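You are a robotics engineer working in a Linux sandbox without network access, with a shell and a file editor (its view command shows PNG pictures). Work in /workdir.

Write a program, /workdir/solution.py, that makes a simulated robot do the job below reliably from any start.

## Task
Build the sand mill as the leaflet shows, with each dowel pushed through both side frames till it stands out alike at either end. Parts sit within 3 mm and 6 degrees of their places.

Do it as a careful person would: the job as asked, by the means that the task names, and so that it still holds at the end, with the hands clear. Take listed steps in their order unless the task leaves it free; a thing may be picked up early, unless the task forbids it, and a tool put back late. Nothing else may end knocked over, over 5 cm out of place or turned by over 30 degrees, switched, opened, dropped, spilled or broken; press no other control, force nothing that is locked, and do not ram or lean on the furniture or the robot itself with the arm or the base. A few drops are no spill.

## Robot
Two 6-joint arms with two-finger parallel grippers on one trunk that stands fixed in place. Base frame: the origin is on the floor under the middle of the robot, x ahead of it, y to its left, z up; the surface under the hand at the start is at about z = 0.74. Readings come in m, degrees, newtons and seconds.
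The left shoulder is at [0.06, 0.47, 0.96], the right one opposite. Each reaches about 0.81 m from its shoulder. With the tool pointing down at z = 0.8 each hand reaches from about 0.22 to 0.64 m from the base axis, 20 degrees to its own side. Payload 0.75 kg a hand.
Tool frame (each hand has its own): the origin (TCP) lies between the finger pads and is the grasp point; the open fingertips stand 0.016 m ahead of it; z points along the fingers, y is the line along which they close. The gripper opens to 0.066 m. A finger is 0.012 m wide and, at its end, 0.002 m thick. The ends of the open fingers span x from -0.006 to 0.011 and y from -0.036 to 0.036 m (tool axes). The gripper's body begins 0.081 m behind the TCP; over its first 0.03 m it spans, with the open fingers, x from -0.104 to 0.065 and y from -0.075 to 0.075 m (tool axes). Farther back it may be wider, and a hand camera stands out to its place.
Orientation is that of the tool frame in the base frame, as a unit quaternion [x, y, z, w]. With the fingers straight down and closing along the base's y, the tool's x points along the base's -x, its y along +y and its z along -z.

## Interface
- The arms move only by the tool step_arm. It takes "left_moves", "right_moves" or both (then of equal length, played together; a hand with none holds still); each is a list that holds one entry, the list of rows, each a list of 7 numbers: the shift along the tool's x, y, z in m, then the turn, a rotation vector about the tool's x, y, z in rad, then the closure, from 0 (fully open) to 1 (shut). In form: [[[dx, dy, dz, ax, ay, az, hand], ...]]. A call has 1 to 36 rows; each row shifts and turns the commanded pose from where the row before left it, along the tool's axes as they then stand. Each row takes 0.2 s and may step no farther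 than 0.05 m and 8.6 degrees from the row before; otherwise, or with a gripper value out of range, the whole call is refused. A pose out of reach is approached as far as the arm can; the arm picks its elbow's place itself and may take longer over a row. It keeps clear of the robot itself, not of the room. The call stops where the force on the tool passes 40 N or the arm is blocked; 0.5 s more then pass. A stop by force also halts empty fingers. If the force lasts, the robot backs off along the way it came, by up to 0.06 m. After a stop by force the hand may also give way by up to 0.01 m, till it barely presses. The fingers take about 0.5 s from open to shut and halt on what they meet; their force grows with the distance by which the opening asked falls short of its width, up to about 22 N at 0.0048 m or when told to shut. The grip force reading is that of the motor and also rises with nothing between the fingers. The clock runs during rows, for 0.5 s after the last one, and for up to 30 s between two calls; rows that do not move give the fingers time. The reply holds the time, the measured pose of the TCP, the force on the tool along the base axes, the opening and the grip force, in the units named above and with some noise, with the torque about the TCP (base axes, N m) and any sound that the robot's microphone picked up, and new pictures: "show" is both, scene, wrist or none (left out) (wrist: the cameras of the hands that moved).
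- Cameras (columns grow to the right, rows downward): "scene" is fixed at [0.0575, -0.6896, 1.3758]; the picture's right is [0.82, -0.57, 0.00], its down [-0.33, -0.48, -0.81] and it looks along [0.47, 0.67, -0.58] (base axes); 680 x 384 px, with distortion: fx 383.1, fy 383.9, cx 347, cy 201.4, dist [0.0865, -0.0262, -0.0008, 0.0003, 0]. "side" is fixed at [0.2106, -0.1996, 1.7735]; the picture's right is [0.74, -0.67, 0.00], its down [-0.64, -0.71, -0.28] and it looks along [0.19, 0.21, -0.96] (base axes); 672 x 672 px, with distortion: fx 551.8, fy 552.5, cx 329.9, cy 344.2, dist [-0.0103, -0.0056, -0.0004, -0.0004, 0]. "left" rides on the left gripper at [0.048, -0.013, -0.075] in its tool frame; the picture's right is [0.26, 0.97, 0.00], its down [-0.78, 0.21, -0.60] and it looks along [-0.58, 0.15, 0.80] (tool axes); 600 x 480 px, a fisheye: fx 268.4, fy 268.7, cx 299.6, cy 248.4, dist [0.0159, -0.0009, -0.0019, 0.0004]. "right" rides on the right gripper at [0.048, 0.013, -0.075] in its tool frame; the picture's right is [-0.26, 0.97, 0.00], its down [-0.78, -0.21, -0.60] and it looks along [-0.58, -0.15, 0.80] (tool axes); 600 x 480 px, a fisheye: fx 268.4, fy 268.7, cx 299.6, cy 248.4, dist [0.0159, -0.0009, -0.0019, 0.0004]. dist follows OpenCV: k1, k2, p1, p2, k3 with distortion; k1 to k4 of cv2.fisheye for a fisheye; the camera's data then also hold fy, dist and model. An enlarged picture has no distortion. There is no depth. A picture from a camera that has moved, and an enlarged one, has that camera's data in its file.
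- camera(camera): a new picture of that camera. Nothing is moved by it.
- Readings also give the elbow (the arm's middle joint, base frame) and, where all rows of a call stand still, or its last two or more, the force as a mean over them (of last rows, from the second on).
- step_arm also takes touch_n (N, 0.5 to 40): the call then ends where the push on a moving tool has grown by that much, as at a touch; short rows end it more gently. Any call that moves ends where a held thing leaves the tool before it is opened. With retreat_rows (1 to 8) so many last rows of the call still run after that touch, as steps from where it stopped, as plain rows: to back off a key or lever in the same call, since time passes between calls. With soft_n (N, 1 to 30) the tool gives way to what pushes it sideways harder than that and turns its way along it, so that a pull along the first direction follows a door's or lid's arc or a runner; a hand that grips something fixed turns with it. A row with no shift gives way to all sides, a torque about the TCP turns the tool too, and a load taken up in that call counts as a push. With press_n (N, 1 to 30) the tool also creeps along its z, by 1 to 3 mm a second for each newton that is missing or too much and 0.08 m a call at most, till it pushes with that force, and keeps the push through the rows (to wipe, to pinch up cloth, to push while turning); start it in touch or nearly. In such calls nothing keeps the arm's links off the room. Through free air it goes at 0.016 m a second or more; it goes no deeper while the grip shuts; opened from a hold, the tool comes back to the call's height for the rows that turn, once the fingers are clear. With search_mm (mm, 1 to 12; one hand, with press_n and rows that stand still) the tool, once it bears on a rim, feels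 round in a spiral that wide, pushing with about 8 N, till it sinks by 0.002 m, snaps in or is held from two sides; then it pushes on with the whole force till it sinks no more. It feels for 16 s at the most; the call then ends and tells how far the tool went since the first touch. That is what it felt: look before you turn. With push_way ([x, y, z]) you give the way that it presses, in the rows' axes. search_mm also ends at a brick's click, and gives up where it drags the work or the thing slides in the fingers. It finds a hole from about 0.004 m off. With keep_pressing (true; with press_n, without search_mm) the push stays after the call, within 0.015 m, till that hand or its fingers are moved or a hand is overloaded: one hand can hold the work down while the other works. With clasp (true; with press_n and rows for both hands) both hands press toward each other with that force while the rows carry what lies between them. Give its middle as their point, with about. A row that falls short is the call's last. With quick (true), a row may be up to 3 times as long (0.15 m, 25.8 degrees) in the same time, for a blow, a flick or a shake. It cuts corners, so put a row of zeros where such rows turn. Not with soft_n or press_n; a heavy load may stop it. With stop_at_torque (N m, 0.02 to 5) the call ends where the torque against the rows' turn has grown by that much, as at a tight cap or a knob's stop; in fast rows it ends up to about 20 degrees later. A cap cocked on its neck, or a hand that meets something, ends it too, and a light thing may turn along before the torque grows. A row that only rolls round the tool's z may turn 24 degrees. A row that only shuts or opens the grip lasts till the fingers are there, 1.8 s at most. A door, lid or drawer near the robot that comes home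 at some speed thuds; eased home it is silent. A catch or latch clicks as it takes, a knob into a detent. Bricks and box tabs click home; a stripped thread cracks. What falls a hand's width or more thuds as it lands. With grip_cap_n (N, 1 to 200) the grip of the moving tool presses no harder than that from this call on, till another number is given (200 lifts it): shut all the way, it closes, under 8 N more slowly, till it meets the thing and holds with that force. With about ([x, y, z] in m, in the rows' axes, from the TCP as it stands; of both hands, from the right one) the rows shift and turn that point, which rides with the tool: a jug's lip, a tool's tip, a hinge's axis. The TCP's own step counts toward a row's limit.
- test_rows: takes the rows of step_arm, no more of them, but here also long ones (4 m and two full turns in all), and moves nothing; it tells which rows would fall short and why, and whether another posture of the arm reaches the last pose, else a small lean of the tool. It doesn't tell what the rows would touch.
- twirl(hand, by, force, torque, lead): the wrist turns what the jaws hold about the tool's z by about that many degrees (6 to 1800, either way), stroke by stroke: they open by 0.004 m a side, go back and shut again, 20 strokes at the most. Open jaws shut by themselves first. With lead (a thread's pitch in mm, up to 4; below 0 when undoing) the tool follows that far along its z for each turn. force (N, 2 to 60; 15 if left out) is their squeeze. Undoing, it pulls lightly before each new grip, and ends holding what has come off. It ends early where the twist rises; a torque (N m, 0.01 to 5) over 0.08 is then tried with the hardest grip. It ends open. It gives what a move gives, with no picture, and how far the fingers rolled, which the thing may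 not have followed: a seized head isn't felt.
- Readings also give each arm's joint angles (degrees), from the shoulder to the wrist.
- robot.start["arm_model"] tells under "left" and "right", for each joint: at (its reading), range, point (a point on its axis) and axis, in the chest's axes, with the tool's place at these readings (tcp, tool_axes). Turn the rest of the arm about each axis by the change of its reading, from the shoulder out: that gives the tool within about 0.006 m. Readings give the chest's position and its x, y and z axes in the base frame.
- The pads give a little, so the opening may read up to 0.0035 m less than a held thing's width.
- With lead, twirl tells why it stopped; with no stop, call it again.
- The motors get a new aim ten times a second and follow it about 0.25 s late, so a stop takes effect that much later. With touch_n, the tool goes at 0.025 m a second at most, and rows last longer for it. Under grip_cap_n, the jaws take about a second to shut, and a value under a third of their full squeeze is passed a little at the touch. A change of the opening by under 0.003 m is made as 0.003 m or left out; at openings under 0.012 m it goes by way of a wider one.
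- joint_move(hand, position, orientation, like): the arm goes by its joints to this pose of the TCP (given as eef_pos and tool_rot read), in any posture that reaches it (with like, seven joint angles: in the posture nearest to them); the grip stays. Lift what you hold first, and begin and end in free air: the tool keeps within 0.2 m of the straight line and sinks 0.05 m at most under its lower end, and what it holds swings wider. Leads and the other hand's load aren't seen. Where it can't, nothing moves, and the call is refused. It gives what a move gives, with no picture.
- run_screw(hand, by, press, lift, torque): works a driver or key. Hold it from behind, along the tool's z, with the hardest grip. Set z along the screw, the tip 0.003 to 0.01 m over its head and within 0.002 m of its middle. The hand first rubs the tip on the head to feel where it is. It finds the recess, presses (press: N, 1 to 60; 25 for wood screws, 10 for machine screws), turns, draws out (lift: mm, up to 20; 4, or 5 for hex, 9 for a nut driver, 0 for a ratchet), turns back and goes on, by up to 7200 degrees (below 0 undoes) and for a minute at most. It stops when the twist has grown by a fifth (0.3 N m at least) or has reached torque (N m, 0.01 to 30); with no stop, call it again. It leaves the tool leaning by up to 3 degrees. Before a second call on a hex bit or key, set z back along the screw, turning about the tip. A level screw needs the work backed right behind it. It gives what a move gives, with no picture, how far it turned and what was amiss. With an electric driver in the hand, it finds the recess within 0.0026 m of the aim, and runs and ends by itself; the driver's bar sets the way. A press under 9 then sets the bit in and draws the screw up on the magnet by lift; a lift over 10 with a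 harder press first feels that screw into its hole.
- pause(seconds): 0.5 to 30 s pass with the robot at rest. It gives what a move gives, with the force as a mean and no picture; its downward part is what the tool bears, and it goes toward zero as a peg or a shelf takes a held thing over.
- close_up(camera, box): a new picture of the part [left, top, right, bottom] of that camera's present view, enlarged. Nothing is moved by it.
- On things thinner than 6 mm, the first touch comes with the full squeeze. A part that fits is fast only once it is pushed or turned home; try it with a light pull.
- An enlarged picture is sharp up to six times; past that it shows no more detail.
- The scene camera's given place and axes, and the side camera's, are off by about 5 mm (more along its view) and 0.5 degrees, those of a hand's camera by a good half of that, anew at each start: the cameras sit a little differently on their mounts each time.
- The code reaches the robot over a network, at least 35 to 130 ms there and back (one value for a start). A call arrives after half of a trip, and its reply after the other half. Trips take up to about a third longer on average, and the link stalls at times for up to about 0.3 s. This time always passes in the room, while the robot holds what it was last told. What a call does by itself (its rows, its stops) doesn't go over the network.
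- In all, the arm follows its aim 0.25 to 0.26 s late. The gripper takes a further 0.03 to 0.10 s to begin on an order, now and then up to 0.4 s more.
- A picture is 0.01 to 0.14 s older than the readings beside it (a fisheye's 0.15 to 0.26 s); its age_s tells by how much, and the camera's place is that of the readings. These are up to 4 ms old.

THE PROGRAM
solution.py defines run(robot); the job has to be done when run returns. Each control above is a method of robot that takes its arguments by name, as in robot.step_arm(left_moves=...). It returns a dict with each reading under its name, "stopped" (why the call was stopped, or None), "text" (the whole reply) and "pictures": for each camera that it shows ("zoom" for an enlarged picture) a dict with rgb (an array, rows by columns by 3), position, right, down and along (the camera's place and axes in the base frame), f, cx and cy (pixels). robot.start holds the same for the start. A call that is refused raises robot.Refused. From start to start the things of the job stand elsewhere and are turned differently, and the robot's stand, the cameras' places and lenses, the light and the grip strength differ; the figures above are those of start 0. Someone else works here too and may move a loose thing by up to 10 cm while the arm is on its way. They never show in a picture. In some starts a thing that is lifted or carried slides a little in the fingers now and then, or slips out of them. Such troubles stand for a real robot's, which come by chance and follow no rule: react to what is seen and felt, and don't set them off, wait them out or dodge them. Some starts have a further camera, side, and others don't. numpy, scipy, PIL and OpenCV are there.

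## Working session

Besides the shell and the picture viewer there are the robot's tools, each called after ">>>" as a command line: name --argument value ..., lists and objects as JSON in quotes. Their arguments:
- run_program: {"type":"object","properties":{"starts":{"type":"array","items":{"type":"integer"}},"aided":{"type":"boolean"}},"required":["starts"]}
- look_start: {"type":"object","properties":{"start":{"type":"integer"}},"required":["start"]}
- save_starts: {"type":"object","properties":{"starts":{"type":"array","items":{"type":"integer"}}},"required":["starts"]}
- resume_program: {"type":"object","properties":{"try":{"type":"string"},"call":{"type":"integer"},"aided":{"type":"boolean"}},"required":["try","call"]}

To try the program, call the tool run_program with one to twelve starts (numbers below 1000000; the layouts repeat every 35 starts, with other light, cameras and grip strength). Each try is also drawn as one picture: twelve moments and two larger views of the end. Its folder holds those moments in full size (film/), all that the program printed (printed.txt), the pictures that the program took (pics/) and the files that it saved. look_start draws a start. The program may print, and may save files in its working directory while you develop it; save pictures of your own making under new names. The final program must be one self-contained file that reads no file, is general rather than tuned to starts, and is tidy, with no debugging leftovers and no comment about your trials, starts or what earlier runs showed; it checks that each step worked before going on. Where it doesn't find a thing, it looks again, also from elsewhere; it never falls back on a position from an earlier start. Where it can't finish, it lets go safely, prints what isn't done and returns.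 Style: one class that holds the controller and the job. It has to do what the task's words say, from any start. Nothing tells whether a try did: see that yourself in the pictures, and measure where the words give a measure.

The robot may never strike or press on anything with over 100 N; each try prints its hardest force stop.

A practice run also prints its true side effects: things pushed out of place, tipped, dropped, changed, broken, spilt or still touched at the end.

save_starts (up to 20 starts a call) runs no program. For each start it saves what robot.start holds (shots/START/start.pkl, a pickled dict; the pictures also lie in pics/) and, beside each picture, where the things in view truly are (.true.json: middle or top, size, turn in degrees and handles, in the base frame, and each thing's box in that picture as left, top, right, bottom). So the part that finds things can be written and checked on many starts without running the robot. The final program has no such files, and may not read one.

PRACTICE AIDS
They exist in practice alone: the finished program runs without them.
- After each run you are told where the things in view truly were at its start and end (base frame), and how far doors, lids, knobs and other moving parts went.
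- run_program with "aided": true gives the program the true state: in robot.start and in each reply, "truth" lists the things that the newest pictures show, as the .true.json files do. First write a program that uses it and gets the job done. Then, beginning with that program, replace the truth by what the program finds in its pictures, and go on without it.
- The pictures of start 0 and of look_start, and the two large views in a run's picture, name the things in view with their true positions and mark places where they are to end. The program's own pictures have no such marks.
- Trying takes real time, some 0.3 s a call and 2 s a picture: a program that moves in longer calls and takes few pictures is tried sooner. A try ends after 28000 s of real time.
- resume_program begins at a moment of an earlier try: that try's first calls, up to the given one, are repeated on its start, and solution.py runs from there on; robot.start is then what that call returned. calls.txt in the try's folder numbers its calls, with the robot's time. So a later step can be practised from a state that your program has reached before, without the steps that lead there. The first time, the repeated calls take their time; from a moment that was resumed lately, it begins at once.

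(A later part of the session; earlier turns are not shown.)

View /workdir/tmp/a.png

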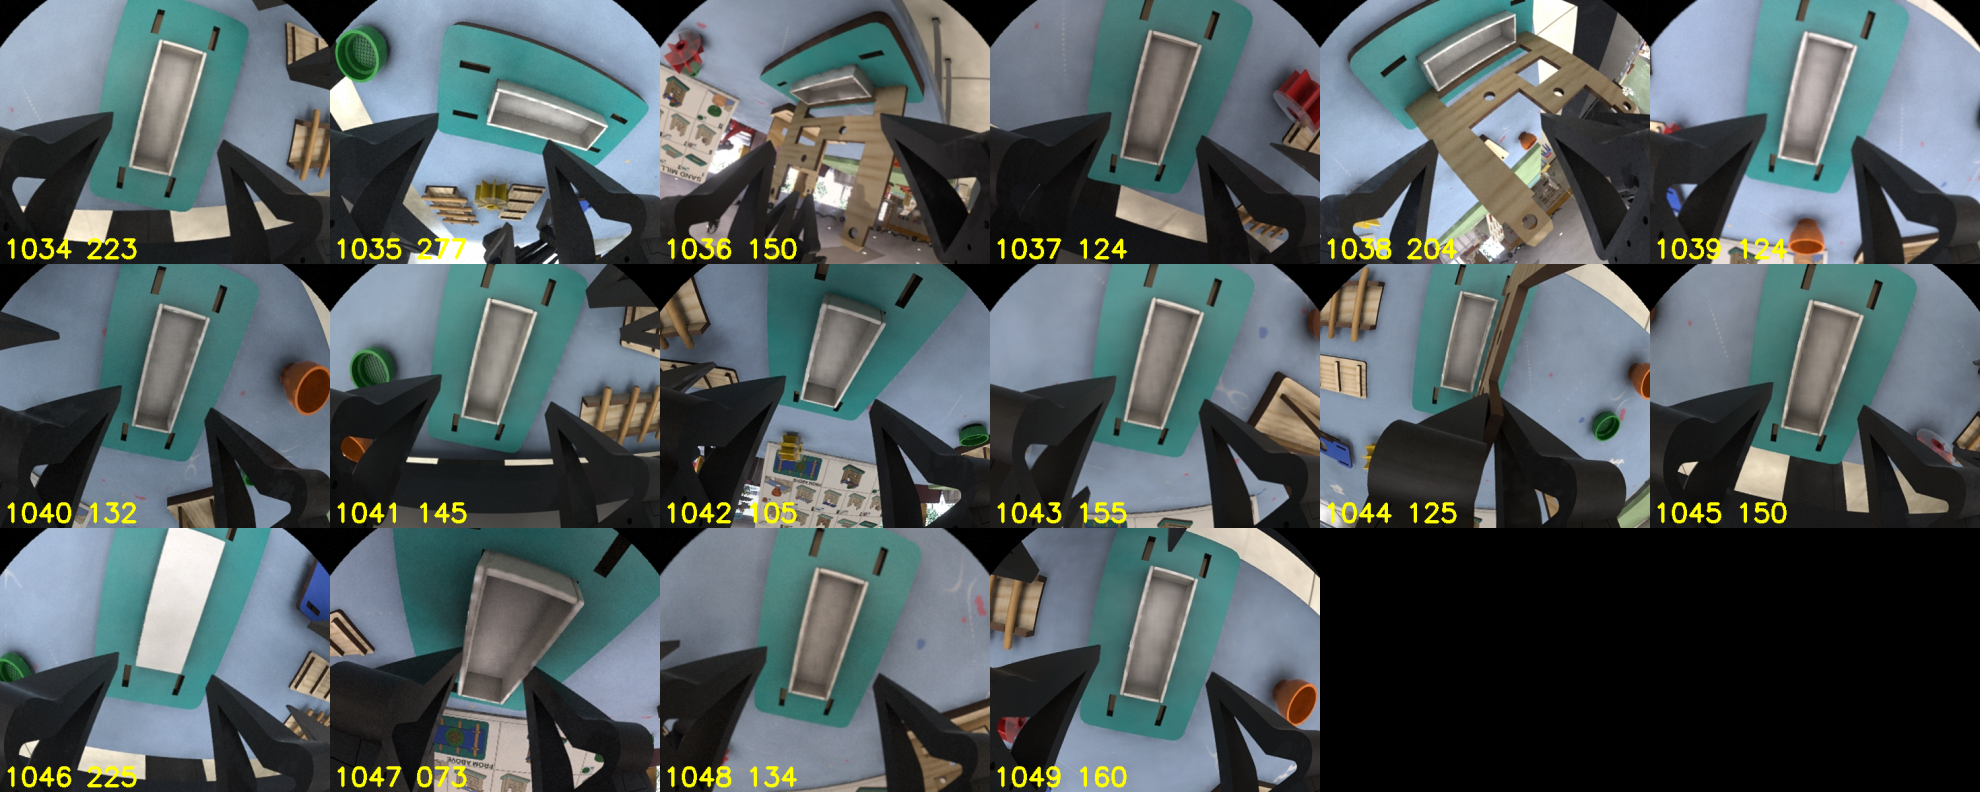

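```bash
cd /workdir && md5sum solution.py tmp/final_v3.py && wc -l src/*.py && cat src/f_sight.py
```

```text
45eec9b0a95113ff9580dfa5b5f32827  solution.py
45eec9b0a95113ff9580dfa5b5f32827  tmp/final_v3.py
    94 src/a_head.py
   225 src/b_shapes.py
   283 src/c_vision.py
   207 src/c_vision2.py
   186 src/d_arm.py
   100 src/d_holds.py
   266 src/e_core.py
   132 src/f_sight.py
   215 src/f_sight2.py
   182 src/g_plan.py
   235 src/h_handle.py
   100 src/h_site.py
   594 src/i_job.py
   156 src/k_run.py
  2975 total

    # ------------------------------------------------------------ looking

    def arm_shapes(self, hand):
        """The fingers, the palm and the links of an arm, each with its pose."""
        stand = self.place(hand + " stand")
        turns, elbow = chain(self.q[hand] + self.offsets[hand])[:2]
        return hand_shapes(hand, self.place(hand), self.opening[hand]) + [
            (LINK, stand @ pose(elbow, turns[2])), (LINK, stand @ pose(turn=turns[1]))]

    def screens(self, hand, camera, but=()):
        """All that may hide something from a hand's camera at that pose."""
        back, own = inv(camera), self.local[hand + " camera"]
        bodies = [(FINGERS[s]["solids"], inv(own) @ shift(y=s * self.opening[hand] / 2), 2 * MM) for s in (1, -1)]
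        bodies += [(form["solids"], back @ T, 2 * MM) for form, T in self.arm_shapes(OTHER[hand])]
        return bodies + [(SHAPES[kind]["solids"], back @ self.place(name), 0.3 * MM)
                         for name, kind in self.kind.items() if name not in but]

    def develop(self, hand, picture):
        tone = tones(picture["rgb"])
        if hand not in self.table_tone:
            self.table_tone[hand] = table_tone(picture, tone, self.place(hand + " camera"))
        exposure = np.float32([0, 0, 0 if picture.get("model") == "fisheye" else 0.2])
        return dict(picture, hand=hand, tone=tone - self.table_tone[hand] + exposure)

    def slip(self, name, mm, degrees):
        """The spread of a held part's motion between the pads, in its own axes."""
        change = adjoint(inv(self.local[name]) @ shift(3.5, 0, 11))
        return change @ spread(mm * np.array([1, 0.2, 1]), degrees * np.array([0.5, 1, 0.5])) @ change.T

    def jolt(self, name):
        """The spread of a part's pose after a slip or a knock."""
        if self.parent[name] in HANDS:
            return spread((0.4, 5, 0.4), 0.5) if name in self.fitted and name in self.dowels else self.slip(name, 7, 10)
        if name in self.frames and name in self.fitted:
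            return 9 * np.outer(LEANING, LEANING)
        if self.parent[name] is not None:
            return spread(2, 2)
        roll = np.r_[np.cross(Y, self.place(name)[2, :3]) * 0.028, Y] * 15 * DEG * (self.kind[name] in WHEELS)
        return self.upright(self.place(name), (6, 6, 0.3), (0.2, 0.2, 5)) + np.outer(roll, roll)

    def give(self, name):
        """The spread by which a held dowel may lift and tip the frames that it leads through, and the deck with them."""
        if name not in (*self.frames, "deck") or not {*map(self.held, HANDS)} & {*self.dowels} & {*self.fitted}:
            return np.zeros((6, 6))
        change = adjoint(inv(self.place(name)) @ self.place("base"))
        return change @ spread((0.1, 0, 1.5), (0, 0.6, 0)) @ change.T

    def match(self, picture, name):
        """Measures a part in a picture just taken. True if it is there, False if not, None if out of sight."""
        camera, form = picture["hand"] + " camera", SHAPES[self.kind[name]]
        guess, doubt = inv(self.place(camera)) @ self.place(name), self.doubt(name, camera) + MODEL_ERROR + self.give(name)
        screens = self.screens(picture["hand"], self.place(camera), but=[name])
        # From across the mill, so little shows of a dowel being pushed in that another could be taken for its end.
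        jolt = self.jolt(name) * (self.parent[name] != OTHER[picture["hand"]] or name not in {*self.dowels} & {*self.fitted})
        found = self.last_fit = refit(picture, form, guess, doubt, jolt, screens)
        if found is None:
            return None
        if found["share"] < (0.3 if np.trace(doubt[:3, :3]) < (8 * MM) ** 2 else 0.55):
            return False
        if found["surprise"] > 25:
            if name in self.fitted or found["share"] < 0.7 or found["weakest"] < 0.35 or found["count"] < 100:
                return False
            self.loosen(name, spread(3, 3))
        if found["jolted"]:
            self.loosen(name, jolt)
        self.absorb(name, camera, found)
        return True

    def absorb(self, name, camera, found):
        """Takes a fit into the filter, blurred by what the models may be off; a large step is taken in two."""
        sight, change = np.r_[inv(found["pose"])[:3, 3] - found["middle"], 0, 0, 0], adjoint(pose(found["middle"]))
        error = change @ (spread(0.1, 0.1) + 0.003 ** 2 * np.outer(sight, sight)) @ change.T + self.give(name)
        blur = np.linalg.inv(np.eye(6) + found["matrix"] @ error)
        for weight in (0.03, 1):
            step = log(inv(self.place(name)) @ self.place(camera) @ found["pose"])
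            if weight == 1 or norm(step[3:]) > 1.5 * DEG:
                self.learn(self.rates(name, camera), weight * blur @ found["matrix"],
                           weight * blur @ (found["vector"] + found["matrix"] @ step))

    def look(self, hand, *names, close=False, at=None):
        """Measures parts with a hand's camera, and tells for each what match does.
        Then it looks closer at each of them, or at all around one point."""
        for arm in HANDS:
            self.loosen(arm, spread(0.1, 0.03))
        whole = self.develop(hand, self.robot.camera(camera=hand)["pictures"][hand])
        seen = [self.match(whole, name) for name in names]
        found = [name for name, there in zip(names, seen) if there]
        for name in found if close else ():
            self.look_closer(hand, apply(self.place(name), SHAPES[self.kind[name]]["points"]), [name])
        if at is not None and found:
            self.look_closer(hand, at + 0.03 * np.vstack([np.eye(3), -np.eye(3)]), found)
        return seen

    def look_closer(self, hand, points, names):
        """Measures parts in an enlarged picture of these points, unless they are large enough as they are."""
        lens, points = self.lens[hand], apply(inv(self.place(hand + " camera")), points)
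        pixels = project(lens, points[in_view(lens, points)])
        if len(pixels) < 4 or np.ptp(pixels, axis=0).max() > 260:
            return
        half = max(np.ptp(pixels, axis=0).max() / 2 + 12, 60)
        middle = np.clip((pixels.min(0) + pixels.max(0)) / 2, half, np.array(lens["rgb"].shape[1::-1]) - half - 1)
        box = [int(v) for v in (*(middle - half), *(middle + half))]
        picture = self.develop(hand, self.robot.close_up(camera=hand, box=box)["pictures"]["zoom"])
        for name in names:
            self.match(picture, name)

    def insight(self, hand, tool, name):
        """How much a picture from that pose of the tool would tell about a part."""
        camera = tool @ self.local[hand + " camera"]
        seen = marks(self.lens[hand], SHAPES[self.kind[name]], inv(camera) @ self.place(name),
                     self.screens(hand, camera, but=[name]), 200)
        if seen is None:
            return 0.0
        matrix = seen["rate"].T @ seen["rate"] / max(1, len(seen["rate"]) / 40)
        return 0.5 * np.linalg.slogdet(np.eye(6) + spread(1, 1) @ np.linalg.solve(np.eye(6) + matrix @ MODEL_ERROR, matrix))[1]

    def viewpoints(self, hand, focus, names, keep_clear=()):
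        """Postures from which a hand's camera shows these parts well, the best first; with no parts, new ones from afar."""
        ranges = ((-180, 10, -180, 180), (180, 85, 180, 280)) if names else ((-180, 0, -180, 280), (180, 50, 180, 400))
        azimuth, tilt, roll, distance = self.dice.uniform(*ranges, (1500, 4)).T
        eye = self.local[hand + " camera"][:3, 3] / MM
        tools = pose(focus) @ pointing(azimuth, tilt, roll) @ shift(0.15 * distance - eye[0], -eye[1], -distance - eye[2])
        if names:
            tools[0] = self.place(hand)
        q = self.joints(hand, tools)
        cost = strain(q) + 0.3 * np.abs(np.abs(q - self.q[hand]).max(1) - (0 if names else 1.2))
        some = np.argsort(cost)[:min(300, np.isfinite(cost).sum())]
        if len(some):
            some = some[self.gaps(hand, q[some], self.obstacles(hand, more=keep_clear)) > CLEARANCE][:40]
        gain = [sum(self.insight(hand, tools[k], name) for name in names) for k in some]
        return q[some[np.argsort(cost[some] - gain)]]
```

```bash
cd /workdir && cat src/f_sight2.py
```

```text
    # ------------------------------------------------------------ searching

    def upright(self, T, mm, degrees):
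        """A spread that is given in the room's axes, in those of a thing at that pose."""
        change = adjoint(pose(turn=T[:3, :3].T))
        return change @ spread(mm, degrees) @ change.T

    def snap(self, hand):
        """A picture, kept together with the readings that go with it."""
        picture = self.develop(hand, self.robot.camera(camera=hand)["pictures"][hand])
        return dict(picture, reply=self.reply, eye=self.place(hand + " camera"))

    def revisit(self, views):
        """Goes through earlier pictures, with the arms thought back to where they were."""
        present = self.reply
        for view in views:
            self.take(view["reply"])
            view["eye"] = self.place(view["hand"] + " camera")
            view["tilt"] = np.sqrt(np.trace(self.doubt(view["hand"] + " camera")[3:, 3:]) / 2) / DEG + 0.5
            yield view
        self.take(present)

    def verify(self, views, kind, poses, beside, loose):
        """Fits a part's edges near each of these poses. For the best pose: the evidence, the pose, and each view's fit."""
        def fit_in(view, T):
            tilt, far = view["tilt"] + 2 * loose, 15 if kind == "leaflet" else 3
            return new_fit(view, SHAPES[kind], T, self.upright(T, np.add((far, far, 2), 2 * tilt), (tilt, tilt, 5)), beside)

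        tried = [(T, [fit_in(view, T) for view in views]) for T in poses]
        evidence = [sum(map(support, fits)) for _, fits in tried]
        return max(evidence), *tried[np.argmax(evidence)]

    def tint(self, views, *groups):
        """Notes in each view how much each pixel speaks for a new thing of one of these groups of materials,
        and for bare table. Known things of that colour tell nothing, and all but the low holders may hide it."""
        def colour(materials):
            alike = self.screens(view["hand"], view["eye"], but=self.kind) + [
                (form["solids"], inv(view["eye"]) @ self.place(name), 3 * MM) for name, kind in self.kind.items()
                for form, shown in LOOKS[kind] if {*shown} & {*materials}]
            suited = suits(view, materials) - 0.4
            return np.where(covered(view, alike) | off_table(view, self.table), 0, np.where(hiding, suited.clip(0), suited))

        for view in self.revisit(views):
            view["screens"] = self.screens(view["hand"], view["eye"])
            hiding = covered(view, self.screens(view["hand"], view["eye"], but=HOLDERS))
            view["colour"] = np.max([*map(colour, groups)], 0)
            view["table"] = np.where(covered(view, view["screens"]), 0, 0.4 * (suits(view, [TABLE]) - 0.6))

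    def seek(self, views, kind, loose=False):
        """Searches pictures for a thing, or for a holder with its load: as it is laid out or, if loose, lying any way.
        Gives the evidence, the pose, and what verify says of each part."""
        members, best = LOADS.get(kind, [(kind, VARIANTS.get(kind, np.eye(4)[None]))]), (0, None, None)
        for rest, turn, materials in RESTING[kind][:None if loose else 1]:
            self.tint(views, materials)
            shapes = [(SHAPES[part], rest @ poses[0]) for part, poses in LOADS.get(kind, ())] + [(SHAPES[kind], rest)]
            for merit, T in sightings(views, shapes, turn, self.table, self.obstacles(), self.dice):
                placed = [(form, T @ local) for form, local in shapes]
                checks = [self.verify(views, part, T @ rest @ poses, placed[:k] + placed[k + 1:], loose)
                          for k, (part, poses) in enumerate(members)]
                evidence = merit * sum(max(check[0], 0) for check in checks)
                say('   sighting',kind,'%.1f m%.2f'%(evidence,merit),mmdeg(T)[[0,1,5]],turn)
                if evidence > best[0]:
                    best = (evidence, T @ rest, checks)
        return best

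    def seek_propped(self, views, kind, focus):
        """Like seek, for a part near the focus that has come to rest on or against something else."""
        form, boxes = SHAPES[kind], self.obstacles(more=[(UNKNOWN, np.eye(4))])
        change = adjoint(pose(form["points"].mean(0)))
        doubt = change @ spread(5, 9) @ change.T
        self.tint(views, RESTING[kind][0][2], *[WOODS] * (kind == "deck"))
        starts = [(support(new_fit(view, form, T, doubt)), T, views[k:] + views[:k])
                  for T in glimpses(views, form, focus, boxes, self.dice) for k, view in enumerate(views)]
        best = (0, None, None)
        for _, T, order in sorted(starts, key=lambda start: -start[0])[:12]:
            T = consensus(order, form, T, doubt)
            fits = [new_fit(view, form, T, VIEW_ERROR) for view in views]
            evidence = sum(map(support, fits)) / 3
            say('   propped',kind,'%.1f'%evidence,mmdeg(T),[f and round(float(f['share']),2) for f in fits])
            if evidence > best[0] and apply(T, form["points"])[:, 2].min() > TABLE_TOP - 6 * MM:
                best = (evidence, T, [(evidence, T, fits)])
        return best

    def adopt(self, views, kind, T, checks, loose=False):
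        """Takes what seek has found into the filter."""
        name, tilt = self.missing(kind)[0], 0.15 + 3 * (loose or kind in VARIANTS)
        T = T if kind in LOADS else checks[0][1]
        doubt = self.upright(T, (40, 40, 2.5 * tilt), (tilt, tilt, 20)) + spread(0, (0, 10 * (kind in WHEELS), 0))
        self.add(name, None, T, doubt, kind)
        for (part, _), (evidence, place, fits) in zip(LOADS.get(kind, [(kind, None)]), checks):
            member = name
            if kind in LOADS:
                if evidence < (3 if loose else 1) or not self.missing(part):
                    continue
                member = self.missing(part)[0]
                self.add(member, name, inv(T) @ place, spread((0.7, 1.5, 0.5), 0.6), part)
            order = np.argsort([-support(found) for found in fits])
            for k, view in enumerate(self.revisit([views[k] for k in order])):
                if k:
                    self.match(view, member)
                else:
                    self.absorb(member, view["hand"] + " camera", fits[order[0]])
            self.attach(member, None)
            if loose:
                self.ground(member)
            say('FOUND',member,mmdeg(self.place(member)),round(evidence,1))

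    def ground(self, name, height=3):
        """Takes in that a part lies on the table, if it seems to come within so many millimetres of it."""
        points = SHAPES[self.kind[name]]["points"]
        for _ in range(3):
            heights = apply(self.place(name), points)[:, 2] - TABLE_TOP
            if heights.min() < height * MM:
                rates = adjoint(pose(-points[heights.argmin()])) @ self.rates(name)
                self.assume(self.place(name)[2:3, :3] @ rates[:3], [-heights.min()], 0.3 * MM)

    def missing(self, *kinds):
        return [name for kind in kinds for name in NAMES.get(kind, [kind]) if name not in self.kind]

    def overview(self, hand, x, y, tilt, distance):
        tool = shift(x, y * SIDE[hand], TABLE_TOP / MM) @ pointing(0, tilt, 180) @ shift(z=-distance)
        self.step_aside(OTHER[hand])
        self.go(hand, self.joints(hand, tool))

    def survey(self):
        """Looks over the table, and again from other places while something is missing.
        The base comes first: its pictures tell how the cameras really point."""
        views, loose = [], bool(self.kind)
        self.empty_hands()
        for attempt in range(3):
            for hand in HANDS:
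                for x, y, tilt, distance in OVERVIEWS:
                    if attempt:
                        self.watch(hand, np.array([x * MM, y * MM * SIDE[hand], TABLE_TOP]), [])
                    else:
                        self.overview(hand, x, y, tilt, distance)
                    views.append(self.snap(hand))
            if self.missing("base"):
                (evidence, *found), view = max(((self.seek([view], "base"), view) for view in views), key=lambda v: v[0][0])
                if evidence < EVIDENCE:
                    continue
                self.adopt([view], "base", *found)
            for view in self.revisit(sorted(views, key=lambda view: norm((view["eye"] - self.place("base"))[:3, 3]))):
                self.match(view, "base")
            bare = sum(bare_table(view, view["eye"]) for view in self.revisit(views))
            self.table = ConvexHull(GROUND[bare > 0][:, :2]).equations
            say('TABLE',GROUND[bare>0].min(0),GROUND[bare>0].max(0))
            for kind in RESTING:
                while self.missing(kind):
                    evidence, *found = self.seek(views[-16:], kind, loose)
                    if evidence < EVIDENCE:
                        break
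                    self.adopt(views[-16:], kind, *found, loose)
            if not self.missing("leaflet", *HOLDS):
                break
            loose = True
        if self.missing(*HOLDS):
            raise Failure(f"the {self.missing(*HOLDS)[0]} can't be found")
        self.surveyed = True

    def find(self, name):
        """Looks for a part that isn't where it was thought to be: around that place first, then everywhere."""
        kind, last, views = name.split()[0], self.place(name), []
        if name not in self.fitted:
            self.kind.pop(name, None)
        focus = np.r_[last[:2, 3], TABLE_TOP]
        free = sorted((hand for hand in HANDS if not self.held(hand)), key=lambda hand: -SIDE[hand] * focus[1])
        evidence = 0
        for hand in (free * 2)[:1] * 2 + free * 2:
            if evidence < 2 * EVIDENCE and self.watch(hand, focus, []):
                views.append(self.snap(hand))
                evidence, *found = self.seek(views, kind, True) if len(views) % 2 == 0 else (0,)
        if evidence < 2 * EVIDENCE and len(views) > 2 and name not in self.fitted:
            evidence, *found = self.seek_propped(views, kind, focus)
        if evidence >= 2 * EVIDENCE:
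            self.fitted.pop(name, None)
            self.kind.pop(name, None)
            self.adopt(views, kind, *found, True)
        if name not in self.kind:
            self.survey_anew(kind, last)
        if name == "base":
            self.orient_base(last)

    def survey_anew(self, kind, last):
        """Surveys the table for a part. The holder that it was in is looked for again too, with all its load."""
        def near(name, T):
            return name not in self.fitted and self.parent[name] is None and norm((self.place(name) - T)[:2, 3]) < 0.08

        holders = [name for name, load in LOADS.items() if load[0][0] == kind and name in self.kind and near(name, last)]
        for holder in holders:
            self.kind = {name: other for name, other in self.kind.items()
                         if not (other in (holder, kind) and near(name, self.place(holder)))}
        try:
            self.survey()
        finally:
            self.kind.update(zip(holders, holders))

    def orient_base(self, like):
        if (inv(like) @ self.place("base"))[0, 0] < 0:
            self.turn_round("base")

    def review(self):
        """Sees from above whether the base and the parts that stand about are still where they were."""
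        names = ["base", *self.standing()]
        seen = []
        for hand in HANDS:
            self.overview(hand, *OVERVIEWS[0])
            seen.append(self.look(hand, *names))
        for name, results in zip(names, zip(*seen)):
            if False in results and True not in results:
                self.find(name)

    def standing(self):
        return [name for name in ("tray", "hopper", "sieve", *WHEELS) if name in self.kind and self.parent[name] is None]
```

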